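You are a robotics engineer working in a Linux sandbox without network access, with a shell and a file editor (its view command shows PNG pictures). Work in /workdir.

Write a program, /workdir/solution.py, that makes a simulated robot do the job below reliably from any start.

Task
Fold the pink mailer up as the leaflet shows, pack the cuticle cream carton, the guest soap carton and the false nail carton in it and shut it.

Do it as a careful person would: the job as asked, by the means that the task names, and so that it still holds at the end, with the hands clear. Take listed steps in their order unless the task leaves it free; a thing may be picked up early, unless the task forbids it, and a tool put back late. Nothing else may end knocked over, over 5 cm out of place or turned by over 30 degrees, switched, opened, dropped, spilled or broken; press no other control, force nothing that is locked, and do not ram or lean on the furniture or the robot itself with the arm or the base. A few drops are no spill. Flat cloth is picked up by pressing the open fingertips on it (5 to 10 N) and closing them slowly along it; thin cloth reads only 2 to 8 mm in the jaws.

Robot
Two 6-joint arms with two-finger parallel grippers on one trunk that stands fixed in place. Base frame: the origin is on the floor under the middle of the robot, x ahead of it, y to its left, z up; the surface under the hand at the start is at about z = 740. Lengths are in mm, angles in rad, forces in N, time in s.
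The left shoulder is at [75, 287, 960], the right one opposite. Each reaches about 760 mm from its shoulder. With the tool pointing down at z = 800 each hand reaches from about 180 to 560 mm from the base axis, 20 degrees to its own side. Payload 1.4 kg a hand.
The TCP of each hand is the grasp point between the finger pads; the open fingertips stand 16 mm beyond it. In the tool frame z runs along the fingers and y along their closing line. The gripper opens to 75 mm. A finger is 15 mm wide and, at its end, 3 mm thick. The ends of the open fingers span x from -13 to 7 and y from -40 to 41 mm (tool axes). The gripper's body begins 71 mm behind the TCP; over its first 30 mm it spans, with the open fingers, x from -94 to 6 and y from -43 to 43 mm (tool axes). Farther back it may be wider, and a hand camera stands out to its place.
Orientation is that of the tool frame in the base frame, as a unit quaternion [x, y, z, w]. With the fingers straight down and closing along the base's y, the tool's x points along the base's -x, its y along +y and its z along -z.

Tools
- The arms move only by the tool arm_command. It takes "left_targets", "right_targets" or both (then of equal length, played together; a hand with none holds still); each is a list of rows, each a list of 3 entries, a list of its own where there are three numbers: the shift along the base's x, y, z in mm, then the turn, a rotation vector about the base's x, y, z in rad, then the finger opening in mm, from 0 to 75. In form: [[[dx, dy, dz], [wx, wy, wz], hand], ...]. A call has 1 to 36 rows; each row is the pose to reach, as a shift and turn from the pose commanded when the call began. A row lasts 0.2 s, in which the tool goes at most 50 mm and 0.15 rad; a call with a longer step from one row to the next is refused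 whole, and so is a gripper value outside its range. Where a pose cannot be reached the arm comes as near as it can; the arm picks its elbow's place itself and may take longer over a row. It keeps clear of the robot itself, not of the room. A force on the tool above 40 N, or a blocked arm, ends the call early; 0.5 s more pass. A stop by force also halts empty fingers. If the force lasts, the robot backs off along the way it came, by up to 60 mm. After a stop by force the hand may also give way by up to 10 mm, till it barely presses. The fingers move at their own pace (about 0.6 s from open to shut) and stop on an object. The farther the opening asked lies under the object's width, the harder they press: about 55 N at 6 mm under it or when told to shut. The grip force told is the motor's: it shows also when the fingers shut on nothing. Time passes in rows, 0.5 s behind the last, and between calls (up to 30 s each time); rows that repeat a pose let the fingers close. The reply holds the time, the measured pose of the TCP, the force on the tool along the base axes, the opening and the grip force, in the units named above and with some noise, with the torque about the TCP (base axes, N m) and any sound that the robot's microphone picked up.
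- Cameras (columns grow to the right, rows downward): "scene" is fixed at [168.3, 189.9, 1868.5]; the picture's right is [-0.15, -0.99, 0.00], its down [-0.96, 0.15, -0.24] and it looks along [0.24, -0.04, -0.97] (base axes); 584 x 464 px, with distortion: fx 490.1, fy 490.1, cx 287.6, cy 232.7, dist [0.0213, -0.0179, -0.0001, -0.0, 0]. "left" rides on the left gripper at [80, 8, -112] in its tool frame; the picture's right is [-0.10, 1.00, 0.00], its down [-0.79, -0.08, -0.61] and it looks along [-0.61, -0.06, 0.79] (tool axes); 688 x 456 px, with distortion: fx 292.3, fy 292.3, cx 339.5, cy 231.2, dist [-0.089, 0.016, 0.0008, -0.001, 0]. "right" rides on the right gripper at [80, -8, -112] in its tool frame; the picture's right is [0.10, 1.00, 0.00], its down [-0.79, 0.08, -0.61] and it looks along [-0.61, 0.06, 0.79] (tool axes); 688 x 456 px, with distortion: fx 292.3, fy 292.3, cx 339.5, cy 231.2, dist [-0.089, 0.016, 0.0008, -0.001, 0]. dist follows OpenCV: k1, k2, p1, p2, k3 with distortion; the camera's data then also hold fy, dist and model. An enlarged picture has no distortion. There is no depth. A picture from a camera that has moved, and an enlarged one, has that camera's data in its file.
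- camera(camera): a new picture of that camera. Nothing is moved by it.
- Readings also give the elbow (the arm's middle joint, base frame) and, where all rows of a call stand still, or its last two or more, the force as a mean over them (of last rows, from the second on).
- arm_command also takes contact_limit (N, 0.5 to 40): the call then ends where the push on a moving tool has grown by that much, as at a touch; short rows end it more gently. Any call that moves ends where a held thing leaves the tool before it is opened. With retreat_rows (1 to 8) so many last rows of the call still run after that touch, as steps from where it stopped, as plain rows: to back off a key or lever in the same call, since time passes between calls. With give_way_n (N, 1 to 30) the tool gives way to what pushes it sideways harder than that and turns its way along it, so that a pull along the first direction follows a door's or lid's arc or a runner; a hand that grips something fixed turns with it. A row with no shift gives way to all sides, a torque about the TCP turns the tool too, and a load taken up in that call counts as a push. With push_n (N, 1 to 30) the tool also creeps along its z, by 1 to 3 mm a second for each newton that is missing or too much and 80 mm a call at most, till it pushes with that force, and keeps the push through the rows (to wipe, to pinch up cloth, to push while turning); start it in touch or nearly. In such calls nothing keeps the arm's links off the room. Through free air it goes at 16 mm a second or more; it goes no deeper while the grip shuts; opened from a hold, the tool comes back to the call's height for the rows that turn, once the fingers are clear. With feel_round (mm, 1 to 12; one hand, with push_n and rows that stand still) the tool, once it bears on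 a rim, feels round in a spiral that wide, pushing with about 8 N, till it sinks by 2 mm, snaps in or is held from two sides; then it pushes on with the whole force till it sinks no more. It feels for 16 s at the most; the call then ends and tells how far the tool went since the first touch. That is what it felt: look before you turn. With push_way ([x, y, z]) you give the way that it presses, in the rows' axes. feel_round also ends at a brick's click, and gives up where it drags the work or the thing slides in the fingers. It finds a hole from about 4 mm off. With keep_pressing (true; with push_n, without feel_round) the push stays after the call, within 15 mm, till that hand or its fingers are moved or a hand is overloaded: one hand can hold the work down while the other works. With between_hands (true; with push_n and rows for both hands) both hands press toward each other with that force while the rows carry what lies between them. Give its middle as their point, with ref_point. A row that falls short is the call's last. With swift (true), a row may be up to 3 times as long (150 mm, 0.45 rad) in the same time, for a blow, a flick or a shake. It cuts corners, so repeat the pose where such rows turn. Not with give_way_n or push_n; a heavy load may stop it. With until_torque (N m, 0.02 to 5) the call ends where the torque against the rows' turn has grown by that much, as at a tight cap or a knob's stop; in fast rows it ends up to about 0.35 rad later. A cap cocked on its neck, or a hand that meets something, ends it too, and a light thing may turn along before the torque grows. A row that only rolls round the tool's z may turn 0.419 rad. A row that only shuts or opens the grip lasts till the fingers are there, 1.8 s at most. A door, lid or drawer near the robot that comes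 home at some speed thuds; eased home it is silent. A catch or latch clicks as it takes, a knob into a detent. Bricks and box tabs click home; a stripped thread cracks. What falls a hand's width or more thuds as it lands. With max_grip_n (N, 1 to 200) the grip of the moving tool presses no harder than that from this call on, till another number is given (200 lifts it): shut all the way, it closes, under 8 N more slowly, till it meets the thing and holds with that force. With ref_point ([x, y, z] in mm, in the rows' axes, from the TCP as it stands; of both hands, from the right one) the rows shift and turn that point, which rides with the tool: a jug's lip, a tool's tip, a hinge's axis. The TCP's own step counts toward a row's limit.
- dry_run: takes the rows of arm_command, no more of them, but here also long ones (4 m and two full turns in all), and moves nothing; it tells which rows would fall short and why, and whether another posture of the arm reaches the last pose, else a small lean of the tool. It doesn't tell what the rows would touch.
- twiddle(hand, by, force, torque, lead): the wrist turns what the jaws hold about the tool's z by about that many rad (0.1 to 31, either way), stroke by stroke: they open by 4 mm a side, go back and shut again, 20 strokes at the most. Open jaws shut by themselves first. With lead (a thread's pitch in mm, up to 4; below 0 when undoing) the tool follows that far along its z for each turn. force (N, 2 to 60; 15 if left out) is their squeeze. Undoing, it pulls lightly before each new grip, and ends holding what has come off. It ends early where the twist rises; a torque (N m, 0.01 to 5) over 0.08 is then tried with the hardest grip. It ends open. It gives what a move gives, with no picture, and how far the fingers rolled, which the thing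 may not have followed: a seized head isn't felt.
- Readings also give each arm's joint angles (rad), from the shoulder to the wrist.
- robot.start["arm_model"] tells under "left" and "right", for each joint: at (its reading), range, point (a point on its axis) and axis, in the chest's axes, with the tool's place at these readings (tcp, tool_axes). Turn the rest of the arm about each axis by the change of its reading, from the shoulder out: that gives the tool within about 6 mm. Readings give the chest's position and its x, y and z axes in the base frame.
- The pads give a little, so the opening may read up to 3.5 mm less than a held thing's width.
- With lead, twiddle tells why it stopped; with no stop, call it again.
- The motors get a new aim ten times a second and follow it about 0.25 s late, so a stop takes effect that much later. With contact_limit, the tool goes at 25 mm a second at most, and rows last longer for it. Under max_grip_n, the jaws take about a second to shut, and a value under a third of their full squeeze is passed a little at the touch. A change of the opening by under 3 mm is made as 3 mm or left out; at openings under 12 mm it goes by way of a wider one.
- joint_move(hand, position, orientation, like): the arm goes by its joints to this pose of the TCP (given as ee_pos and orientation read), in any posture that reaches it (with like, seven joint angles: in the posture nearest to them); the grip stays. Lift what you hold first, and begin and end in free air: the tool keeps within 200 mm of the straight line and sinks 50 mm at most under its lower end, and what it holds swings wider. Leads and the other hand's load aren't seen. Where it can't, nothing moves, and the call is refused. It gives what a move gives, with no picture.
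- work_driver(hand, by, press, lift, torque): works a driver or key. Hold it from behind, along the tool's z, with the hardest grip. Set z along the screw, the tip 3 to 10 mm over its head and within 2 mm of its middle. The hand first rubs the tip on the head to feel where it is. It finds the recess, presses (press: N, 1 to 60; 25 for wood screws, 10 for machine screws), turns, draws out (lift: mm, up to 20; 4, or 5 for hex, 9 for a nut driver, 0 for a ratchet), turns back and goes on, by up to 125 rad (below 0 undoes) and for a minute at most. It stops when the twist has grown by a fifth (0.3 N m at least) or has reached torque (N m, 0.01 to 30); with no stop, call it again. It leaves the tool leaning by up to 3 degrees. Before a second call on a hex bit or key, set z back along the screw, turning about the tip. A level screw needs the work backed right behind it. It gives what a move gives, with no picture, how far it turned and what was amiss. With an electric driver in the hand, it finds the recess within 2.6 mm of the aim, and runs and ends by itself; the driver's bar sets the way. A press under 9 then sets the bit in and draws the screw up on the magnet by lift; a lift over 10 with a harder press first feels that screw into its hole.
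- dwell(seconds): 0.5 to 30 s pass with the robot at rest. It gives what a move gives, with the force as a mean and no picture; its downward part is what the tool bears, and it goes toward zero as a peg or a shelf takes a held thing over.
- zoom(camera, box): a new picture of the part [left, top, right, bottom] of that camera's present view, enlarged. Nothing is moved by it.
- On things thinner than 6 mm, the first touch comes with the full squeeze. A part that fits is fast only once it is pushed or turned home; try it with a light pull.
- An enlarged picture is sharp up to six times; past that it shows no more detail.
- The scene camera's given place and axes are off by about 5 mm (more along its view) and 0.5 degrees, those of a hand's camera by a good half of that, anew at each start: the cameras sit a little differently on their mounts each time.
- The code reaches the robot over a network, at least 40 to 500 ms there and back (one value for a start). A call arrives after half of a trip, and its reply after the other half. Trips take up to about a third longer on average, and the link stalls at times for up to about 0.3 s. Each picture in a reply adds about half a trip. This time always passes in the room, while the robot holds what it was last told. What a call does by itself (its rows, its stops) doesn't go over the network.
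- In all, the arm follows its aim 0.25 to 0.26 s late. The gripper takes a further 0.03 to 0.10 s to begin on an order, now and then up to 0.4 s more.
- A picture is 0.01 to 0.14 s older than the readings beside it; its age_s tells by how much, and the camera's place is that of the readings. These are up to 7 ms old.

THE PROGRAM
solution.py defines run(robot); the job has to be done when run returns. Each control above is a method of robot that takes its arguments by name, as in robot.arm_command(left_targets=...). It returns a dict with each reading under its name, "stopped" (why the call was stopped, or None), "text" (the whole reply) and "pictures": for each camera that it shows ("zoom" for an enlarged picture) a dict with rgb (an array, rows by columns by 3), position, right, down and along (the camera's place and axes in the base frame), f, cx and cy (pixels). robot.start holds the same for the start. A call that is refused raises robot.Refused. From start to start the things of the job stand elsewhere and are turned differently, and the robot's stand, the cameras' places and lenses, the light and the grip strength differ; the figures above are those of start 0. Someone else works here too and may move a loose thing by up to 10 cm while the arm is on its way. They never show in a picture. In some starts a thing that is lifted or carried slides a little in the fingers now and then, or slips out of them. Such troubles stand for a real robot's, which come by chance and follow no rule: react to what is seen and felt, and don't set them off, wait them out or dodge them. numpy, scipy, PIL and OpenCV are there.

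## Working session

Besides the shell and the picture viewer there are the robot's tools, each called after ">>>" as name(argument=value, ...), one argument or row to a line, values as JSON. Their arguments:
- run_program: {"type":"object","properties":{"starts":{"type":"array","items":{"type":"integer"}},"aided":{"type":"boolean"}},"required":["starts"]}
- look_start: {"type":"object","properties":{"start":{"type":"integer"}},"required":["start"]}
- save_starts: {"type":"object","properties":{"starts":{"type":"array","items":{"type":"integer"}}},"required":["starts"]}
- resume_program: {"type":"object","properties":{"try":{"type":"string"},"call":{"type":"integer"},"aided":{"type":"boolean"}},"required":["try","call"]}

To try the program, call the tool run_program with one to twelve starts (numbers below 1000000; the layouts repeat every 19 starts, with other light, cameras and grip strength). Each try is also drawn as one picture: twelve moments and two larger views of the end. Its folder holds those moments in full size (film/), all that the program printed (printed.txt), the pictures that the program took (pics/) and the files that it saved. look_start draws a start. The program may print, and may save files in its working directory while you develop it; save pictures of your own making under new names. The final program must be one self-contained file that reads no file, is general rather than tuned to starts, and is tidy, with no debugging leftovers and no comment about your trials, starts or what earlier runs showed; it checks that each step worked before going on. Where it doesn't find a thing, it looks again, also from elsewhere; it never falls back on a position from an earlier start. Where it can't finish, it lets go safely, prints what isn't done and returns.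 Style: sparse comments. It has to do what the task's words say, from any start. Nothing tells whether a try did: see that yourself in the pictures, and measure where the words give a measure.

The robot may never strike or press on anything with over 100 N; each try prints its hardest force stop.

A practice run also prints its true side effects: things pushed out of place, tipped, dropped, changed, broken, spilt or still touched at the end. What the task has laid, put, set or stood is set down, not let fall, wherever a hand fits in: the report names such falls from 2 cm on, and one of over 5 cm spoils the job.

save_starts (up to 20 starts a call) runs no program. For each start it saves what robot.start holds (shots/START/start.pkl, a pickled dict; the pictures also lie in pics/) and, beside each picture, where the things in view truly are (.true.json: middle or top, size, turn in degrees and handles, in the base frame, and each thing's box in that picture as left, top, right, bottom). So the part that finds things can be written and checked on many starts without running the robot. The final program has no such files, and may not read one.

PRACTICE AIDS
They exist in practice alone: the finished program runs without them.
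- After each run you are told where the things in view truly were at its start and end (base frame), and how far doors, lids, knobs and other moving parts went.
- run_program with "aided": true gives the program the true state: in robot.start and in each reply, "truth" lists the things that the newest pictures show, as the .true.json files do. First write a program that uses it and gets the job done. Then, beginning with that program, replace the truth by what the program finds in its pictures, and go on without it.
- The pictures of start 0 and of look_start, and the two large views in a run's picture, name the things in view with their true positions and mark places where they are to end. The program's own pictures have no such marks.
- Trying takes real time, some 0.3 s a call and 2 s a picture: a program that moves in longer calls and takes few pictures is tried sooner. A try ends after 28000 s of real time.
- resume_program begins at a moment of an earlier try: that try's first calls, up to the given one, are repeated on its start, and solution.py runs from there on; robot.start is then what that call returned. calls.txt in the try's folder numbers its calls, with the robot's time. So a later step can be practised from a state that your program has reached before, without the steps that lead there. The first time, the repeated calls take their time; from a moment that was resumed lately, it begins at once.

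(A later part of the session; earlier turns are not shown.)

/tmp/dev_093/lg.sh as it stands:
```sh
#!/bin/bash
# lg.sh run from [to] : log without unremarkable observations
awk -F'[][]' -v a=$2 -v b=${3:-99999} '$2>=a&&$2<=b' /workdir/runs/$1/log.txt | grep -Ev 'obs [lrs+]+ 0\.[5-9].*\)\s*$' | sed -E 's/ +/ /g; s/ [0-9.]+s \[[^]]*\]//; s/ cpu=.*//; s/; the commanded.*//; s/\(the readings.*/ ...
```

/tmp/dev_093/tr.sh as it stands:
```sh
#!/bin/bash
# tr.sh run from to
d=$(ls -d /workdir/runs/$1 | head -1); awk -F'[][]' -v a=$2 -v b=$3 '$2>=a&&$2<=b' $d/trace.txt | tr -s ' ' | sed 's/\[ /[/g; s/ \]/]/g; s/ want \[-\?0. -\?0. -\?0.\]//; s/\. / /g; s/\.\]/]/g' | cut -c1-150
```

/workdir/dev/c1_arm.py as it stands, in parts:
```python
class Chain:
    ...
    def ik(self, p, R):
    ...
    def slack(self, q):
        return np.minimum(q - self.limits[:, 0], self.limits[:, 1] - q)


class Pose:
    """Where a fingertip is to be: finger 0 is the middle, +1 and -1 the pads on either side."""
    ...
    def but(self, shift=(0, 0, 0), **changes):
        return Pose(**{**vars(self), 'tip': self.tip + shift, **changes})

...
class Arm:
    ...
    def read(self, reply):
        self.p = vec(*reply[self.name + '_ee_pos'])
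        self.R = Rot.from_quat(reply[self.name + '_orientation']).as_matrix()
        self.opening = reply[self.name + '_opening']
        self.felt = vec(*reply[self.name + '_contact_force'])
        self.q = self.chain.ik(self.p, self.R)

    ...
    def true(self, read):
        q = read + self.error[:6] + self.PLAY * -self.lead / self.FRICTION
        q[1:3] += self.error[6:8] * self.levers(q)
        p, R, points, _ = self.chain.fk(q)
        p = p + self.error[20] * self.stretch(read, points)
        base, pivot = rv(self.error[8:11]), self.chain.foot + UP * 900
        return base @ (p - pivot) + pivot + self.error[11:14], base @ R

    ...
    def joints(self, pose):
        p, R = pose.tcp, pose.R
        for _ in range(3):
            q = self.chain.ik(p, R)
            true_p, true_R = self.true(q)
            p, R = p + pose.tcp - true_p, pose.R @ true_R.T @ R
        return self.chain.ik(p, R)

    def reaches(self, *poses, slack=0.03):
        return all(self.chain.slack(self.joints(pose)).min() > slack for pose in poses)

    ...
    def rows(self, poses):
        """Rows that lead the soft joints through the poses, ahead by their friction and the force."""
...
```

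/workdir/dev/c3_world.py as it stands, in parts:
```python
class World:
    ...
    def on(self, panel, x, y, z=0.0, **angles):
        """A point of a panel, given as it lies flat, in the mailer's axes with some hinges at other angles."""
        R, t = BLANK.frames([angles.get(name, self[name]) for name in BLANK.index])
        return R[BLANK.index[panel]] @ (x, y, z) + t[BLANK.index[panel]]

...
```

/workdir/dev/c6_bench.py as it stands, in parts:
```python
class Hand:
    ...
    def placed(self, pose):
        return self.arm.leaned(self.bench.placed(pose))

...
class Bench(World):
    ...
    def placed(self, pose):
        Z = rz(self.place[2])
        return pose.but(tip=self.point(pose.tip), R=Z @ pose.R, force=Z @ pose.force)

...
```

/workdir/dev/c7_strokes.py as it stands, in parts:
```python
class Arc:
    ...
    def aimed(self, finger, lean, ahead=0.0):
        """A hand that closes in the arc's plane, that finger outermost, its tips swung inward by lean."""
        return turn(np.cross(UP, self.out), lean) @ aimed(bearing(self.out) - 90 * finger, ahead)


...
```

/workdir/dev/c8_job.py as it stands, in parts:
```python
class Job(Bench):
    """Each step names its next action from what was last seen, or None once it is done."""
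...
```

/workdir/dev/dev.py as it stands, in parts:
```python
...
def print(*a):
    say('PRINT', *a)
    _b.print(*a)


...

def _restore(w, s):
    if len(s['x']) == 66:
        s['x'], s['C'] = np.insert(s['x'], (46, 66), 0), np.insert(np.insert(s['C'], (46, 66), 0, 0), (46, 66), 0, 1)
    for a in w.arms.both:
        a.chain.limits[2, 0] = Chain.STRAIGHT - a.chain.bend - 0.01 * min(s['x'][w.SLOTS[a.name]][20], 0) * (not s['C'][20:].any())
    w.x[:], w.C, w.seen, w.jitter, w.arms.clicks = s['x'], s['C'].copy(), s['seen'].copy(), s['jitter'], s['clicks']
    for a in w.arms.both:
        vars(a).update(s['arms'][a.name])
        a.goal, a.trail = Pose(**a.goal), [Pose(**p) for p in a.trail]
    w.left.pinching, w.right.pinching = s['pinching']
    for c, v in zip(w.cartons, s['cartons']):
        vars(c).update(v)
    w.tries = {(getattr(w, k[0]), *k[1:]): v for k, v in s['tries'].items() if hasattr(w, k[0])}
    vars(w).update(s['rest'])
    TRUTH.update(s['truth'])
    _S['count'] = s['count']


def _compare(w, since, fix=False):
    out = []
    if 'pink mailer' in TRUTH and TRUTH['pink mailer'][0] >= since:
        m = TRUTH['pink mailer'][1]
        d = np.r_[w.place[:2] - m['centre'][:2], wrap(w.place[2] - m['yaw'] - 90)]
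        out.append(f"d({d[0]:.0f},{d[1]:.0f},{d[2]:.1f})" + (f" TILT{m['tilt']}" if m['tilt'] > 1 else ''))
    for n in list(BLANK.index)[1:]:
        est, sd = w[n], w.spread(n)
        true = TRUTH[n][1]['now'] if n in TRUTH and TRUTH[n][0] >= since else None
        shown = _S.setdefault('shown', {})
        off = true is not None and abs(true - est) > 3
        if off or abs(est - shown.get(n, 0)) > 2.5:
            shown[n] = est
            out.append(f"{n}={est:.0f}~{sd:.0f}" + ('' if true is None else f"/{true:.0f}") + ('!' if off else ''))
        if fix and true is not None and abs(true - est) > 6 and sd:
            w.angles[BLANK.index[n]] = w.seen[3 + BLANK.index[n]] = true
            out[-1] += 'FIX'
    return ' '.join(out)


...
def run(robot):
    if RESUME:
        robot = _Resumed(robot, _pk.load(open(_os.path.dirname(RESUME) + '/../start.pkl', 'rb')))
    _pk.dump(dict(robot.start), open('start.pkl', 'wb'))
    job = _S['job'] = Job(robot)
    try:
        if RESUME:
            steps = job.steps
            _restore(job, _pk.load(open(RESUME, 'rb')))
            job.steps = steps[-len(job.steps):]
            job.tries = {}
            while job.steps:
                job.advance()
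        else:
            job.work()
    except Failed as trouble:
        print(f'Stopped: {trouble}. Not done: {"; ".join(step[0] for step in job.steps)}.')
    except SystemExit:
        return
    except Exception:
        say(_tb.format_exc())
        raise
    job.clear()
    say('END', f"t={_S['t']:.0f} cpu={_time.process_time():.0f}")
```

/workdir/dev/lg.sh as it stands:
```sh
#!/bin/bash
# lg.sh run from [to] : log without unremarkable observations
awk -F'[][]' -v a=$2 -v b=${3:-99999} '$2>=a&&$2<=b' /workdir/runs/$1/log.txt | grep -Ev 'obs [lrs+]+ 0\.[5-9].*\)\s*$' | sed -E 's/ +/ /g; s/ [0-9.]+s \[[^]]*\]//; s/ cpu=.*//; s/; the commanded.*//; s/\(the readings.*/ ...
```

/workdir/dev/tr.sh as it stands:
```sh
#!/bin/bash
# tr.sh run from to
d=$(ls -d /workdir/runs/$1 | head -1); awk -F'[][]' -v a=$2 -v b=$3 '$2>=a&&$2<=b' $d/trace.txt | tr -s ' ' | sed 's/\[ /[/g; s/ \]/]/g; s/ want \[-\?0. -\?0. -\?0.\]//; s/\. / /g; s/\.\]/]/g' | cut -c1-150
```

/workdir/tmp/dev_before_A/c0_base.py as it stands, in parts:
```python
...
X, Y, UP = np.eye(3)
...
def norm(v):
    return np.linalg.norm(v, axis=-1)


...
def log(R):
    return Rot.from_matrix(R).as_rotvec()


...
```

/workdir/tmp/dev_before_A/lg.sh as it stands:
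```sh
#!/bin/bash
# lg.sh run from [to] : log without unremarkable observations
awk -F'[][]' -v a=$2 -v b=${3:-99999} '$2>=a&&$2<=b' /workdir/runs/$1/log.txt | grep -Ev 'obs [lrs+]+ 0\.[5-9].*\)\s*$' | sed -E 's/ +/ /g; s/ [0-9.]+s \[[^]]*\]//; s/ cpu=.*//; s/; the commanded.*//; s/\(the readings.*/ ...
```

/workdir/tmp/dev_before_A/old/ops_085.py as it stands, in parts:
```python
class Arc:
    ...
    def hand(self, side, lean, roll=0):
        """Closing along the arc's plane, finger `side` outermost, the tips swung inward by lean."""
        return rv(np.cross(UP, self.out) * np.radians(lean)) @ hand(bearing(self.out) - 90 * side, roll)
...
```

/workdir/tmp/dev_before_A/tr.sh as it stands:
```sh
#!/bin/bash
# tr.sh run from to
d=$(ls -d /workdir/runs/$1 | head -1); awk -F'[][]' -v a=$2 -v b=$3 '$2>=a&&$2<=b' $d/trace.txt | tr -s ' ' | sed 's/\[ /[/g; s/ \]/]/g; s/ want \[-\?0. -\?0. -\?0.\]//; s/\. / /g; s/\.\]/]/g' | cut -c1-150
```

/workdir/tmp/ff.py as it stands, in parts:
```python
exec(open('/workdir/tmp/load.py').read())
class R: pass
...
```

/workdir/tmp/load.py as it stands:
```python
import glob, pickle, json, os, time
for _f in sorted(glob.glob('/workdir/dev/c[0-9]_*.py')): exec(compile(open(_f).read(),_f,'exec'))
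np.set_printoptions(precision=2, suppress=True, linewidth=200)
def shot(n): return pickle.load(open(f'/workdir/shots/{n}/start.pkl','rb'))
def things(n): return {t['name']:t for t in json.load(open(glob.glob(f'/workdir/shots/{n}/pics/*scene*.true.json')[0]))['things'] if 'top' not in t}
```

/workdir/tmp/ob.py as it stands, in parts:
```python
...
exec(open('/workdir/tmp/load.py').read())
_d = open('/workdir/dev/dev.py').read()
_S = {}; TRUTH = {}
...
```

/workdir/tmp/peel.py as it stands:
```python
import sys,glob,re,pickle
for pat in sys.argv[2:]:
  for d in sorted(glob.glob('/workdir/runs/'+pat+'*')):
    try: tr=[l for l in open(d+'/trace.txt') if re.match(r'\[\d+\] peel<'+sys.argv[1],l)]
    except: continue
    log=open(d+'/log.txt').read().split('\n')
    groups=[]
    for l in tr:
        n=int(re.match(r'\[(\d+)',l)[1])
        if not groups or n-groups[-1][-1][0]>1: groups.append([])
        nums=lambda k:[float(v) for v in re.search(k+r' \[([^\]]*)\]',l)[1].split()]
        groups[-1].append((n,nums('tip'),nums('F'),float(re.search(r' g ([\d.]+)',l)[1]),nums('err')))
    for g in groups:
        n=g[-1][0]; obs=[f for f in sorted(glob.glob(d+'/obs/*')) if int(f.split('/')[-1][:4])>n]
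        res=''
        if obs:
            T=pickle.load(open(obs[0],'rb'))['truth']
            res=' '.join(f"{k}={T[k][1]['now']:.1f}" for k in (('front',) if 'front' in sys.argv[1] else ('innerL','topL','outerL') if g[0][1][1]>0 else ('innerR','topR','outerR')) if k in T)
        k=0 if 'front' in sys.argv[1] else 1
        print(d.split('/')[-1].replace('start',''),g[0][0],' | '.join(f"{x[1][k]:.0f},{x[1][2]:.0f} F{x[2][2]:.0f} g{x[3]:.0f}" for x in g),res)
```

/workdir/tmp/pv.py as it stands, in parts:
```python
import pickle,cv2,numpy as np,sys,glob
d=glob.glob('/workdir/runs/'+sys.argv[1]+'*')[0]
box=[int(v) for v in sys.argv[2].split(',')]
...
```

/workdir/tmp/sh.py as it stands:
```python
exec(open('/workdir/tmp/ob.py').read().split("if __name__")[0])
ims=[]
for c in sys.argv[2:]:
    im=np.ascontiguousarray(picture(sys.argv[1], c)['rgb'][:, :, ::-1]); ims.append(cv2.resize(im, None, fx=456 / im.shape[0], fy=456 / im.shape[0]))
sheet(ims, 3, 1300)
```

```bash
cd /workdir; bash dev/lg.sh 100_start8 870 900 | cut -c1-200; bash dev/tr.sh 100_start8 876 887 | cut -c1-170
```

```text
[885] settle<approach left hand out of reach, approached as far as the arm can: row 1 (row 1: joint 4 at its end (1 is at the shoulder); short by 6.0 mm and 0.0
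[885] PRINT Trying again: left hand out of reach, approached as far as the arm can: row 1 (row 1: joint 4 at its end (1 is at the shoulder); short by 6.0 mm and
[886] back_out<clear left hand out of reach, approached as far as the arm can: row 1 (row 1: joint 4 at its end (1 is at the shoulder); short by 6.0 mm and 0.01
[899] == fold_wing_1 t=1350
[876] settle<pinch r tip [-51.4 -3.2 24.2] err [0.1 1.8 0.2] F [-1.8 -4.4 0.5] g 22.4 
[877] pinch<hold_box r tip [-50.5 -4.3 23.5] err [1 0.7 -0.5] F [-1.1 -0.9 1.4] g 2.3 
[878] hold_box<fold_wing r tip [-49.1 -6.1 22.3] err [1.4 -1.8 -1.2] want [2 0 -20] F [-4.1 -1.6 27.2] g 2.3 
[879] go<approach l tip [85.2 185.5 128.9] err [5.6 4.6 -6.3] F [-0.8 -0.4 1.2] g 38.1 
[882] approach<fold_wing l tip [84.9 184.8 129.1] err [5.3 3.9 -6.1] F [-2.2 -2.9 -0.3] g 38.1 
[883] settle<approach l tip [88.5 187.4 126.7] err [8.9 6.5 -8.5] F [-5 -5.5 -2] g 38.1 
[884] settle<approach l tip [81.6 181.1 127.7] err [2 0.2 -7.5] F [3.7 1.8 -2.4] g 38.1 
[885] settle<approach l tip [81.3 181.1 127.9] err [1.7 0.2 -7.2] F [3.4 0.9 -2.3] g 38.1 
[886] back_out<clear l tip [81.3 179.7 128] err [2 -1.2 -7.2] F [0.4 -0 -2.8] g 38.1 
[887] go<park l tip [-196.4 405.3 204.4] err [-12.7 -10.3 14.4] F [1.4 3.3 0.4] g 75.0 
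```

```bash
cd /workdir; bash dev/tr.sh 100_start29 204 267 | grep -v "settle" | cut -c1-150 | grep " r tip\|sweep\|overb"; python3 tmp/sh.py 100_start29 257 275 276 278
```

```text
[205] go<approach r tip [1.2 -191.3 48.6] err [1.2 -4.3 -2.6] F [0.7 3.1 -2.4] g 75.0 
[208] approach<hold r tip [-0.6 -189.5 50.3] err [-0.6 -2.5 -1] F [1 3 -2.1] g 75.0 
[210] land<hold r tip [-2.2 -188.2 14.7] err [-2.2 -1.2 0.5] F [0.5 -0.1 1.6] g 75.0 
[214] land<hold r tip [0.4 -187.8 6.8] err [0.4 -0.8 0.6] F [-0.7 -2.3 2] g 75.0 
[215] land<hold r tip [0.5 -188.4 5.2] err [0.5 -1.4 0.4] F [-0.7 -0.9 2.1] g 75.0 
[216] land<hold r tip [0.5 -188.2 3.6] err [0.5 -1.2 0.3] F [-0.4 -0.2 1.4] g 75.0 
[217] land<hold r tip [0.7 -187.6 2.7] err [0.7 -0.6 1] F [-0.3 -1.2 4.3] g 74.9 
[218] land<hold r tip [1.2 -187.6 2.3] err [1.2 -0.6 2.1] F [-1.9 -5.8 8.1] g 75.0 
[219] land<hold r tip [1.7 -190.8 0.9] err [-0 -4.9 -3.5] want [0 0 -24] F [-5.9 -2.7 23.9] g 74.7 
[223] approach<sweep l tip [191.3 98.5 112.5] err [1.3 -1.5 0.9] F [-0.4 -0.4 0.9] g 75.0 
[227] sweep<swing_back l tip [191.9 101.9 61.8] err [1.9 1.9 0.2] F [0.8 0.2 0.9] g 75.0 
[231] sweep<swing_back l tip [176.7 100.4 65.5] err [-0.3 0.4 3.8] want [-1.2 0 -0.1] F [-0.8 -0.9 -0.9] g 75.0 
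[232] sweep<swing_back l tip [-51.7 99.1 86.1] err [-2.4 -0.9 4.2] want [-1.2 -0 -1.5] F [4.3 0.9 0.7] g 30.1 
[233] sweep<swing_back l tip [115.2 98.5 121.4] err [0.4 -1.5 5.5] F [-3.3 -1.9 0] g 47.0 
[234] leave<sweep l tip [126.4 99.8 162.6] err [5.2 1.3 6.2] F [-4.4 -2.5 -0.3] g 47.0 
[245] overbend<force_back l tip [10.6 15.7 36.2] err [-3.7 0.7 -1.7] want [-5.1 0 -6.1] F [5.3 0.4 9.8] g 0.0 
[246] overbend<force_back l tip [5 14.5 31.1] err [-3.4 -0.5 0.2] want [-7 -0 -12.1] F [6.9 2.8 26.2] g 0.0 
[247] overbend<force_back l tip [1.7 15.2 26] err [-3.5 0.2 0.6] want [-7 -0 -16.6] F [5 0.1 29.7] g 0.0 
[248] overbend<force_back l tip [0.2 14.3 23] err [-3 -0.7 1.7] want [-6.2 0 -19] F [6.3 2 35.5] g 0.0 
[249] overbend<force_back l tip [-1 14.1 19.7] err [-3 -0.9 1.8] want [-4.8 -0 -19.4] F [5.2 2 35.3] g 0.0 
[250] overbend<force_back l tip [-2.3 13.9 15.2] err [-3.5 -1.1 -0] want [-3.8 0 -19.6] F [4.9 2.5 28.5] g 0.0 
[251] overbend<force_back l tip [139.5 14.4 47] err [-0.4 -0.6 -0.6] F [-4.2 -1.3 0.6] g 0.0 
[259] approach<sweep l tip [-118.5 -47.8 51.7] err [-0.7 0.2 -0.9] F [-2 -1 0.7] g 75.0 
[263] sweep<force_front l tip [-120.7 -48.8 4.1] err [-2.8 -0.8 1.5] F [-1.1 0.5 2.3] g 75.0 
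[266] sweep<force_front l tip [-111.8 -48.7 2.9] err [0.1 -0.7 0.3] want [3.4 0 0.7] F [-5.4 0.5 -0.3] g 75.0 
[267] sweep<force_front l tip [-23.1 -48.3 29.6] err [-11 -0.3 -4.3] want [3 -0 -3.8] F [-4.7 1.2 5.2] g 29.0 
```

View /workdir/tmp/a.png

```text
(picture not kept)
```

```bash
cd /workdir; cat > tmp/ck.py <<'E'
exec(open('/workdir/tmp/load.py').read())
import sys
_src=open('/workdir/dev/dev.py').read()
TRUTH,_S={}, {}
exec(_src[_src.index('def _restore'):_src.index('def _compare')])
class _R: pass
def load(run, call):
    d=glob.glob('/workdir/runs/'+run+'*')[0]
    r=_R(); r.start=pickle.load(open(d+'/start.pkl','rb')); j=Job(r)
    _restore(j,pickle.load(open(glob.glob(f'{d}/ck/{call:04d}_*')[0],'rb'))); return j
def info(hand,p):
    j=hand.bench; pl=hand.placed(p); a=hand.arm; q=a.joints(pl)
    return f"{p.tip.round()} th{np.degrees(q[2]+a.chain.bend):.0f} lean{np.degrees(norm(log(pl.R@j.placed(p).R.T))):.0f}{'' if hand.reaches(p) else 'X'} res{(a.true(q)[0]-pl.tcp).round(1)} {np.degrees(a.chain.slack(q)).round()}"
E
cat > tmp/w8.py <<'E'
exec(open('/workdir/tmp/ck.py').read())
for run,call in (('100_start8',899),('100_start37',0)):
    if not call: call=int(glob.glob(f'/workdir/runs/{run}/ck/*fold_wing_1.pkl')[0].split('/')[-1][:4])
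    self=load(run,call); s=1; wing='wingL'; R=aimed(90,-47); print(run,self.place, self['lid'])
    def pose(angle):
        give = 14 * np.interp(angle, (-10, 25, 70, 120), (0, 1, 1, 0))
        return Pose(self.on(wing, 160.7, s * 111, -4.5, lid=self['lid'] + give, **{wing: angle}), R, 38, 1)
    out=Y*50
    for p in (pose(-25).but(out*1.5+UP*30),pose(-25).but(out),pose(-25),pose(30),pose(90),pose(135)): print(info(self.left,p))
E
python3 tmp/w8.py
```

```text
100_start8 [346.97 158.87  -9.36] -15.104780555082142
[ 78. 181. 135.] th47 lean3 res[0. 0. 0.] [123.  61.  12.   3.  48.  73.]
[ 78. 156. 105.] th54 lean0 res[ 0.  0. -0.] [126.  61.  20.  11.  48.  69.]
[ 78. 106. 105.] th68 lean0 res[-0.  0. -0.] [132.  68.  33.  21.  45.  62.]
[ 36. 109. 110.] th80 lean0 res[-0. -0. -0.] [129.  75.  46.  24.  46.  66.]
[ 20.  82. 113.] th90 lean0 res[-0. -0. -0.] [132.  81.  55.  30.  45.  63.]
[ 34.  56. 116.] th90 lean0 res[-0.  0. -0.] [137.  82.  55.  33.  44.  57.]
100_start37 [359.24 161.88  -8.41] -12.650501697203318
[ 80. 181. 135.] th50 lean6 res[0. 0. 0.] [124.  63.  21.   6.  50.  71.]
[ 80. 156. 105.] th53 lean0 res[ 0. -0.  0.] [127.  60.  24.   9.  50.  67.]
[ 80. 106. 105.] th65 lean0 res[ 0. -0.  0.] [133.  67.  37.  20.  48.  60.]
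[ 37. 109. 110.] th78 lean0 res[-0. -0. -0.] [130.  74.  50.  23.  49.  63.]
[ 21.  82. 113.] th88 lean0 res[ 0. -0. -0.] [133.  80.  60.  29.  48.  60.]
[ 35.  56. 115.] th88 lean0 res[ 0. -0.  0.] [138.  80.  60.  32.  46.  54.]
```

```bash
cd /workdir; cat > tmp/lim.py <<'E'
exec(open('/workdir/tmp/ck.py').read())
for run in sys.argv[1:]:
    d=glob.glob('/workdir/runs/'+run)[0]
    r=_R(); r.start=pickle.load(open(d+'/start.pkl','rb')); j=Job(r); rows=[]
    for f in sorted(glob.glob(d+'/obs/*')):
        s=pickle.load(open(f,'rb')); _restore(j,s)
        for a in j.arms.both:
            if a.name in [v[0] for v in s['views']]:
                qt=a.chain.ik(*a.told)
                if a.chain.slack(qt)[3]<np.radians(9) or qt[2]+a.chain.bend<0.7: rows.append(f"{f.split('/')[-1][:4]} {a.name[0]} told-slack {np.degrees(a.chain.slack(qt)[3]):.1f} th {np.degrees(qt[2]+a.chain.bend):.0f} read-told {np.degrees(a.q-qt).round(1)} felt {a.felt}")
    print(run,np.degrees(j.arms.left.error[:6]).round(1),np.degrees(j.arms.left.chain.limits[3]),np.degrees(j.arms.left.q[3])); print('\n'.join(rows[:14]))
E
python3 tmp/lim.py 100_start8 100_start37 100_start33; head -c 1500 runs/100_start8/calls.txt | tail -c 600
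```

```text
100_start8 [-0.  -0.4  0.5  6.1  1.4  0.1] [-173.8    2.2] -16.485189515987457
0101 l told-slack 8.1 th 37 read-told [-0.1  0.  -0.1 -0.2  0.1  0.5] felt [-4.3 -3.7  1. ]
0106 r told-slack 22.4 th 29 read-told [-0.3 -0.3  0.5 -0.   0.4 -0.2] felt [1.6 3.2 1.5]
0436 l told-slack 11.9 th 38 read-told [ 0.   0.4 -1.1  0.1  0.7  0.6] felt [1.4 0.6 0.8]
0501 l told-slack 2.6 th 47 read-told [ 0.1 -0.6  0.7 -1.5 -0.6 -0.2] felt [1.9 2.2 0. ]
0585 r told-slack 27.5 th 30 read-told [ 0.4  0.9 -1.6  1.3  0.3 -0.5] felt [-2.1 -2.5 -1.3]
0718 r told-slack 20.1 th 32 read-told [-0.1 -0.3 -0.2 -0.6 -0.1 -0.1] felt [-0.8 -1.1 -0.2]
0748 r told-slack 33.0 th 39 read-told [-0.2  0.4 -0.2  0.8  0.4  0.1] felt [2.6 4.  0. ]
0765 r told-slack 8.6 th 23 read-told [ 0.  -0.1 -0.7  1.   1.3  0.4] felt [0.9 1.5 0.8]
0780 r told-slack 32.9 th 39 read-told [-0.2 -0.  -0.1  0.4  0.4  0.2] felt [0.4 0.8 0.7]
0788 r told-slack 8.3 th 22 read-told [ 0.  -0.4  0.1 -0.3  0.2  0.6] felt [-3.4 -5.3 -2. ]
0803 r told-slack 32.8 th 39 read-told [-0.   0.  -0.1  0.3  0.2  0.2] felt [-3.7 -4.6 -0.7]
0813 r told-slack 17.0 th 34 read-told [ 0.  -0.2  0.4 -0.1  0.5  0.6] felt [-0.8 -2.9 -1.5]
0881 l told-slack 3.1 th 48 read-told [ 0.1 -0.7  0.8 -3.6  0.6 -0.4] felt [-0.9 -0.3  1.2]
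0914 l told-slack 3.0 th 47 read-told [-0.2 -0.4  0.7 -3.6  0.4 -0.1] felt [ 0.9  0.  -0.1]
100_start37 [ 0.4  1.1  0.8  3.9 -1.4 -1.1] [-163.43   12.57] -4.555749791418
0009 l told-slack 8.9 th 57 read-told [ 0.   0.  -0.1 -0.4 -0.8 -0.9] felt [-1.3  0.4 -1.1]
0041 l told-slack 22.6 th 31 read-told [-0.   0.2 -0.9 -0.   0.5  0.7] felt [ 1.4 -0.6  0.2]
0172 l told-slack 6.7 th 36 read-told [ 0.1  0.6 -0.8  0.5 -0.2  0.2] felt [-4.2 -3.7 -0.3]
0177 r told-slack 19.6 th 24 read-told [ 0.1 -0.1 -0.3 -0.2 -0.4 -0.7] felt [0.5 2.  1.1]
0379 l told-slack 39.4 th 39 read-told [-0.   0.1 -0.2  0.5 -0.3 -0.7] felt [-4.6 -2.1 -0.3]
0443 l told-slack 13.0 th 37 read-told [ 0.1  0.2 -0.6  0.4  0.6  0.4] felt [-0.9 -0.8  0.4]
0513 l told-slack 10.2 th 38 read-told [ 0.  -0.2 -0.3 -0.2  1.2  0.5] felt [-6.3 -4.6 -1.5]
0665 l told-slack 5.9 th 52 read-told [-0.  -0.7  0.7 -1.1 -1.  -0.1] felt [-1.4 -1.8  1.5]
0755 r told-slack 22.2 th 22 read-told [ 0.3  1.  -2.9  1.8  0.5 -0.4] felt [-4.5 -6.4 -1.1]
0939 r told-slack 22.7 th 34 read-told [-0.2  0.8 -2.4  0.5  0.5 -0.1] felt [-6.  -5.4 -0.5]
0989 r told-slack 12.7 th 27 read-told [-0.1  0.3 -1.4  1.   0.9  0.5] felt [2.2 1.7 0.3]
1013 r told-slack 12.4 th 27 read-told [ 0.1  0.2 -0.2  0.1  0.6  0.5] felt [ 0.3 -0.3 -2. ]
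1037 r told-slack 12.4 th 27 read-told [ 0.1  0.2 -1.1  0.6  0.6  0.4] felt [-2.4 -4.9 -2. ]
1105 l told-slack 5.3 th 49 read-told [-0.4 -0.5  0.7 -1.9  0.3  0.4] felt [-5.  -2.6  0.7]
100_start33 [ 0.2 -0.2  1.7 -4.5 -2.1  0.6] [-157.5   18.5] 11.379780608597299
0094 l told-slack 8.4 th 49 read-told [-0.1  0.3 -0.3  0.3  0.1 -0.9] felt [-4.3 -3.1  1.7]
0097 l told-slack 4.0 th 32 read-told [-0.  -0.6  0.9 -0.7  0.5  0.4] felt [-5.9 -3.8  2.3]
0102 r told-slack 21.6 th 34 read-told [ 0.   0.2 -1.   0.5 -0.  -0.7] felt [-5.  -6.1 -1.5]
0208 l told-slack 6.8 th 32 read-told [ 0.1 -0.1 -0.   0.4  0.1 -0.8] felt [-6.8 -0.4 -0.8]
0222 l told-slack 31.9 th 33 read-told [-0.3  0.3 -0.9 -0.1 -0.  -0.7] felt [-8.1 -3.1 -1.3]
0285 l told-slack 10.0 th 31 read-told [-0.1 -0.3  0.2 -0.4  0.7  0.9] felt [-4.8 -3.7  2.1]
0399 l told-slack 8.4 th 39 read-told [-0.  -0.3  0.3 -0.6  0.7  0.9] felt [1.5 0.5 0.8]
0469 l told-slack 5.0 th 53 read-told [ 0.2 -0.4 -0.   0.4 -0.6 -0.2] felt [-2.8 -2.9  1.5]
0549 r told-slack 28.9 th 31 read-told [ 0.3  0.  -0.6  0.3  0.2 -0.7] felt [-4.7 -6.9 -0.7]
0681 r told-slack 27.1 th 37 read-told [ 0.1 -0.7  0.5 -0.9 -0.3 -0.7] felt [-5.9 -4.6 -0.8]
0739 r told-slack 18.7 th 34 read-told [-0.  -0.6  1.   0.3  1.3  0.5] felt [-3.7 -5.4 -1.4]
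0794 r told-slack 18.0 th 33 read-told [ 0.2 -0.8  1.6 -1.3  0.2  0.1] felt [ 1.7  1.3 -0.6]
0815 r told-slack 17.8 th 33 read-told [-0.  -0.3  0.8 -0.4  0.9  0.9] felt [ 0.4  0.3 -2.5]
0881 l told-slack 3.4 th 44 read-told [ 0.1  0.  -0.2 -0.1  0.5 -1. ] felt [-4.2 -2.6 -0.2]
47 60.4 s arm_command
48 61.1 s arm_command
49 62.3 s arm_command
50 63.1 s arm_command
51 63.9 s arm_command
52 64.6 s arm_command
53 65.8 s arm_command
54 67.8 s arm_command
55 69.7 s arm_command
56 72.2 s arm_command
57 72.2 s camera
58 72.4 s zoom
59 75.6 s arm_command
60 75.7 s camera
61 75.8 s zoom
62 76.8 s arm_command
63 77.6 s arm_command
64 78.4 s arm_command
65 79.3 s arm_command
66 80.5 s arm_command
67 81.3 s arm_command
68 82.0 s arm_command
69 82.8 s arm_command
70 84.0 s arm_command
71 85.3 s arm_command
72 86.1 s arm_command
73 88.1 s arm_command
74 90.7 s arm_command
75 90.8 
```

```bash
cd /workdir; python3 tmp/peel.py peel_front 100 | sed 's/ F[0-9]*//g'; python3 tmp/peel.py peel_side 100 | sed 's/ F[0-9]*//g'
```

```text
100_1 174 -46,-0 g74 | -46,0 g69 | -45,0 g68 | -46,-0 g73 | -46,0 g73 | -47,0 g68 | -42,-3 g52 | -48,0 g73 front=11.0
100_29 156 -44,0 g75 | -46,1 g67 | -46,1 g64 | -49,1 g75 | -49,1 g75 | -48,1 g64 | -43,-3 g49 | -51,0 g73 front=8.3
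100_31 138 -45,0 g75 | -45,1 g71 | -43,1 g59 | -50,2 g75 | -50,1 g75 | -49,2 g66 | -43,-2 g52 | -49,1 g73 front=5.9
100_31 163 -47,1 g74 | -47,2 g69 | -46,2 g67 | -48,2 g73 | -47,1 g73 | -48,2 g67 | -48,1 g58 | -56,2 g73 front=15.7
100_32 226 -47,-1 g74 | -46,0 g68 | -45,0 g67 | -47,0 g75 | -47,-0 g75 | -47,-0 g67 | -46,0 g59 | -51,0 g73 front=13.2
100_33 136 -46,-0 g75 | -46,0 g69 | -45,1 g68 | -46,1 g75 | -47,0 g75 | -47,1 g68 | -41,-3 g51 | -49,0 g73 front=8.9
100_37 230 -47,-1 g75 | -47,-0 g69 | -44,-1 g57 | -51,-0 g75 | -50,-0 g75 | -49,0 g62 | -44,-4 g50 | -52,-0 g73 front=6.8
100_37 254 -48,-1 g75 | -48,-0 g66 | -46,-2 g53 | -56,-1 g74 | -54,-0 g74 | -51,0 g59 | -50,-1 g59 | -56,-0 g73 front=12.2
100_5 154 -46,-0 g74 | -46,0 g71 | -41,-1 g53 | -49,0 g75 | -49,0 g75 | -48,1 g66 | -48,0 g59 | -52,1 g73 front=11.9
100_8 139 -46,-2 g75 | -46,-1 g69 | -43,-2 g54 | -52,-2 g74 | -51,-1 g75 | -49,-1 g65 | -44,-4 g50 | -51,-2 g73 front=7.6
100_8 164 -48,-1 g74 | -48,-1 g64 | -46,-1 g63 | -50,-1 g75 | -50,-1 g75 | -49,-1 g62 | -49,-2 g58 | -57,-1 g75 front=15.9
100_1 431 151,1 g74 | 152,2 g67 | 149,1 g66 | 153,2 g75 | 154,1 g75 | 153,2 g63 | 153,1 g54 | 162,2 g75 innerL=8.9 topL=-1.4 outerL=0.2
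100_1 674 -150,1 g75 | -152,2 g71 | -141,0 g50 | -152,1 g74 | -151,1 g74 | -151,2 g67 | -147,3 g65 | -152,1 g75 innerR=4.8 topR=0.7 outerR=-0.0
100_1 781 -151,1 g74 | -153,2 g70 | -150,2 g66 | -155,1 g75 | -155,1 g75 | -153,2 g66 | -151,2 g62 | -156,1 g73 innerR=11.3 topR=-0.5 outerR=-0.0
100_31 411 149,3 g74 | 152,3 g69 | 150,3 g66 | 154,3 g74 | 154,3 g74 | 153,3 g66 | 153,3 g60 | 159,3 g75 innerL=11.8 topL=-0.2 outerL=0.0
100_31 600 -152,1 g74 | -154,2 g67 | -151,2 g65 | -156,2 g75 | -155,2 g75 | -156,3 g66 | -148,-0 g51 | -158,2 g75 innerR=0.0 topR=0.0 outerR=-0.0
100_31 630 -154,1 g74 | -154,2 g66 | -151,2 g63 | -157,1 g75 | -157,1 g75 | -156,2 g67 | -152,1 g58 | -159,2 g73 innerR=8.7 topR=-1.6 outerR=0.2
100_32 518 151,2 g74 | 154,2 g71 | 144,0 g48 | 154,3 g75 | 154,2 g75 | 153,2 g64 | 151,2 g60 | 157,2 g73 innerL=10.3 topL=-0.2 outerL=0.0
100_32 708 -152,2 g74 | -153,3 g66 | -149,3 g65 | -154,2 g74 | -154,2 g74 | -153,2 g64 | -149,2 g63 | -155,2 g73 innerR=6.7 topR=0.1 outerR=-0.1
100_33 428 152,3 g74 | 154,3 g70 | 144,0 g50 | 155,3 g75 | 155,3 g75 | 154,3 g64 | 152,2 g60 | 162,3 g75 innerL=6.9 topL=-1.6 outerL=0.2
100_33 606 -152,1 g75 | -151,2 g67 | -149,2 g63 | -155,2 g75 | -155,2 g75 | -152,2 g63 | -150,2 g59 | -157,2 g75 innerR=9.3 topR=-0.6 outerR=-0.0
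100_37 546 152,1 g74 | 155,2 g70 | 146,-1 g51 | 156,2 g75 | 155,2 g75 | 155,2 g66 | 146,-1 g51 | 156,2 g73 innerL=0.0 topL=0.0 outerL=-0.0
100_37 574 153,2 g74 | 156,2 g68 | 147,-1 g51 | 157,2 g75 | 157,1 g75 | 156,2 g66 | 147,-1 g50 | 158,2 g75 innerL=0.2 topL=-0.0 outerL=0.0
100_37 599 152,2 g74 | 155,2 g66 | 146,-1 g48 | 157,2 g74 | 157,2 g74 | 156,2 g67 | 147,-1 g51 | 157,2 g73 innerL=1.2 topL=-0.1 outerL=0.0
100_37 625 153,2 g74 | 153,2 g65 | 152,1 g60 | 158,2 g75 | 158,1 g75 | 154,2 g60 | 152,1 g59 | 159,2 g75 innerL=12.8 topL=-0.4 outerL=0.0
100_37 808 -152,1 g74 | -154,2 g70 | -141,-1 g48 | -154,0 g74 | -154,-0 g74 | -154,1 g69 | -142,-2 g50 | -154,2 g73 innerR=-0.1 topR=0.1 outerR=-0.1
100_37 836 -155,-0 g75 | -155,1 g67 | -145,-1 g48 | -157,1 g75 | -157,1 g75 | -156,1 g67 | -146,-2 g48 | -158,1 g75 innerR=0.2 topR=-0.1 outerR=-0.1
100_37 864 -151,1 g75 | -153,2 g71 | -142,-0 g50 | -152,1 g75 | -152,0 g75 | -151,2 g66 | -149,1 g60 | -155,1 g73 innerR=11.6 topR=-0.2 outerR=-0.1
100_5 398 153,3 g74 | 156,3 g66 | 147,0 g48 | 158,3 g75 | 158,3 g75 | 156,3 g63 | 155,2 g56 | 162,3 g73 innerL=7.3 topL=-1.4 outerL=0.2
100_5 580 -152,-1 g75 | -153,1 g69 | -143,-0 g50 | -153,1 g75 | -153,1 g75 | -155,2 g73 | -143,-1 g50 | -153,1 g73 innerR=0.2 topR=0.4 outerR=-0.0
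100_5 608 -152,0 g75 | -152,2 g68 | -142,-0 g49 | -152,1 g75 | -152,1 g75 | -150,2 g66 | -147,2 g62 | -153,1 g73 innerR=9.2 topR=0.1 outerR=-0.0
100_8 466 152,1 g74 | 154,2 g64 | 152,-0 g63 | 156,1 g75 | 156,1 g75 | 155,1 g61 | 153,-0 g58 | 159,1 g73 innerL=10.2 topL=-0.8 outerL=0.1
100_8 644 -152,1 g74 | -152,2 g66 | -148,2 g65 | -153,2 g75 | -153,2 g75 | -152,2 g64 | -150,1 g60 | -156,2 g75 innerR=11.0 topR=-0.2 outerR=0.0
```

```bash
cd /workdir; for r in 8 32 37; do sed -n '/== peel_front/,/== swing_back/p' runs/100_start$r/log.txt | cut -c1-150 | grep -v "0\.[0-9]s \[[^]]*\] d([^)]*)$"; grep "sweep<tip_floor" runs/100_start$r/trace.txt | cut -c1-130 | sed 's/sweep<tip_floor l tip//'; done
```

```text
[126] == peel_front t=178 cpu=9
[150]   obs l+s 0.75  0.3s [348. 269. -16.] d(4,4,0.1) front=8~0/8
[150] == peel_front t=215 cpu=10
[175]   obs l+s 0.75  0.2s [346. 270. -16.] d(4,4,0.1) front=16~0/16
[175] == tip_floor t=254 cpu=11
[213]   obs l+s 0.76  0.5s [349. 274. -16.] d(5,4,0.1) TILT3 front=20~0/20 back=3~1/3
[213] == tip_floor t=319 cpu=13
[217]   obs r+s 0.72  0.1s [349. 274. -16.] d(5,4,0.2) TILT3
[234]   obs l+s 0.73  0.0s [349. 275. -16.] d(3,2,0.1) TILT3
[252]   obs l+s 0.75  0.5s [351. 277. -16.] d(5,4,0.8) TILT5
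[252] == tip_floor t=380 cpu=15
[256]   obs r+s 0.68  0.0s [351. 277. -16.] d(5,4,0.9) TILT5
[272]   obs l+s 0.72  0.0s [351. 278. -16.] d(4,4,0.8) TILT5
[290]   obs l+s 0.73  0.5s [351. 281. -17.] d(4,4,-0.3) back=30~1/31
[290] == swing_back t=440 cpu=17
[200]  [-118.9  -46.8    4.8] err [-3.9 -1.8 -0.1] want [0. 0. 0.] F [-0.2  1.4  2.3] g 75.0 
[202]  [-109.6  -45.1    5.5] err [-0.6 -0.1  0.6] want [ 2.5 -0.   0.4] F [-3.5 -0.3  3.2] g 75.0 
[203]  [ 57.  -42.3 154.7] err [12.1  2.7  3.4] want [ 2.3 -0.   0.1] F [-3.1 -0.7 -0.6] g 15.7 
[204]  [-100.   -44.2   49.2] err [-1.9  0.8  0.4] want [0. 0. 0.] F [-0.1 -0.1  2. ] g 70.7 
[238]  [-117.7  -46.    16.7] err [-4.5 -1.  -0.5] want [0. 0. 0.] F [ 0.4 -0.4  2.4] g 75.0 
[241]  [-106.8  -44.2   19.3] err [0.4 0.8 2.1] want [ 2.9 -0.   0.2] F [-3.3  0.5  1.4] g 75.0 
[242]  [ 58.3 -43.1 154.8] err [13.4  1.9  3.6] want [2.3 0.  0.1] F [-3.3 -0.6 -1.2] g 14.0 
[243]  [-99.6 -43.8  50.2] err [-1.5  1.2  1.4] want [0. 0. 0.] F [0.9 0.9 1.1] g 70.6 
[277]  [-115.7  -44.4   19.4] err [-3.   0.6 -0.3] want [0. 0. 0.] F [-0.1  0.5  1.9] g 75.0 
[279]  [-106.5  -43.6   19.5] err [ 0.3  1.4 -0.2] want [3.3 0.  0.1] F [-6.9 -0.9  2. ] g 75.0 
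[280]  [ 50.5 -45.3 152.3] err [ 5.7 -0.3  1. ] want [ 2.3 -0.   0.1] F [-4.1  0.7 -0.9] g 14.7 
[281]  [-100.8  -46.8   49.1] err [-2.7 -1.8  0.3] want [0. 0. 0.] F [-0.2  0.1  2.4] g 71.0 
[211] == peel_front t=289 cpu=14
[237]   obs l+s 0.79  0.3s [349. 256. -14.] d(2,-2,-0.4) front=12~0/13
[237] == tip_floor t=328 cpu=15
[279]   obs l+s 0.80  0.5s [352. 262. -14.] d(1,-2,-0.9) TILT5 front=17~0/17 back=4~0/5
[279] == tip_floor t=398 cpu=17
[283]   obs r+s 0.71  0.0s [352. 262. -14.] d(1,-2,-0.8) TILT5
[302]   obs l+s 0.72  0.0s [352. 262. -14.] d(1,-3,-0.8) TILT5
[319]   obs l+s 0.76  0.5s [353. 263. -14.] d(2,-3,-0.5) back=32~1/32
[319] == swing_back t=461 cpu=19
[264]  [-117.5  -43.9    1.6] err [-2.1  1.1  0.5] want [0. 0. 0.] F [1.  0.5 1.9] g 74.9 
[268]  [-109.2  -45.6    1.7] err [ 0.1 -0.6  0.5] want [2.4 0.  0.5] F [-5.1  0.9  0.9] g 74.9 
[269]  [ 56.7 -45.7 152.7] err [11.9 -0.7  1.4] want [ 2.3 -0.   0.1] F [-3.7 -0.6 -1.2] g 14.4 
[270]  [-101.2  -45.9   47.2] err [-3.1 -0.9 -1.6] want [0. 0. 0.] F [0.2 0.5 1.5] g 71.3 
[306]  [-116.7  -44.6   17.6] err [-3.6  0.4 -0.3] want [0. 0. 0.] F [-0.1 -0.9  2.1] g 74.9 
[308]  [-107.   -45.5   19. ] err [ 0.1 -0.5  1.1] want [ 2.9 -0.   0.2] F [-2.5  1.4  0.2] g 74.9 
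[309]  [ 53.  -46.7 152.5] err [ 8.1 -1.7  1.2] want [2.3 0.  0.1] F [-4.5 -0.2  0.1] g 13.3 
[310]  [-101.4  -46.3   50.4] err [-3.3 -1.3  1.6] want [0. 0. 0.] F [-0.1 -0.3  1.2] g 71.3 
[197] == peel_front t=276 cpu=13
[197]    drag [11. -4.]
[241]   obs l+s 0.76  0.3s [360. 270. -14.] d(13,8,0.1) front=7~0/7
[241] == peel_front t=337 cpu=15
[265]   obs l+s 0.76  0.2s [358. 270. -14.] d(13,7,0.1) front=12~0/12
[265] == tip_floor t=376 cpu=16
[304]   obs l+s 0.74  0.5s [361. 275. -14.] d(13,8,0.2) TILT7 front=16~0/16 back=5~1/7
[304] == tip_floor t=444 cpu=18
[308]   obs r+s 0.69  0.0s [361. 275. -14.] d(13,8,0.3) TILT7
[327]   obs l+s 0.72  0.0s [361. 275. -14.] d(13,7,0.3) TILT7
[346]   obs l+s 0.72  0.5s [361. 276. -14.] d(14,7,-0.3) back=32~1/32
[346] == swing_back t=510 cpu=20
[289]  [-116.5  -46.3    0.4] err [-1.1 -1.3 -0.6] want [0. 0. 0.] F [0.3 0.3 1.9] g 74.9 
[293]  [-109.9  -44.6    1.8] err [-0.6  0.4  0.8] want [2.4 0.  0.5] F [-5.2  0.2  1.9] g 74.9 
[294]  [ 56.5 -44.7 154.4] err [11.7  0.3  3.2] want [ 2.3 -0.   0.1] F [-3.5  0.9 -1.2] g 13.3 
[295]  [-101.8  -45.4   50. ] err [-3.7 -0.4  1.1] want [0. 0. 0.] F [0.8 0.1 0.2] g 70.9 
[332]  [-118.4  -46.2   18.7] err [-5.6 -1.2 -0.5] want [0. 0. 0.] F [-0.5 -0.1  1.1] g 74.9 
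[335]  [-106.8  -45.2   19.2] err [ 0.1 -0.2 -0. ] want [ 2.9 -0.   0.2] F [-7.6  2.3  1. ] g 74.9 
[336]  [ 52.2 -44.7 152.6] err [7.4 0.3 1.3] want [ 2.3 -0.   0.1] F [-4.3  0.3 -0.9] g 14.8 
[337]  [-100.4  -45.5   49.6] err [-2.4 -0.5  0.8] want [0. 0. 0.] F [ 0.1 -0.2  1. ] g 70.9 
```

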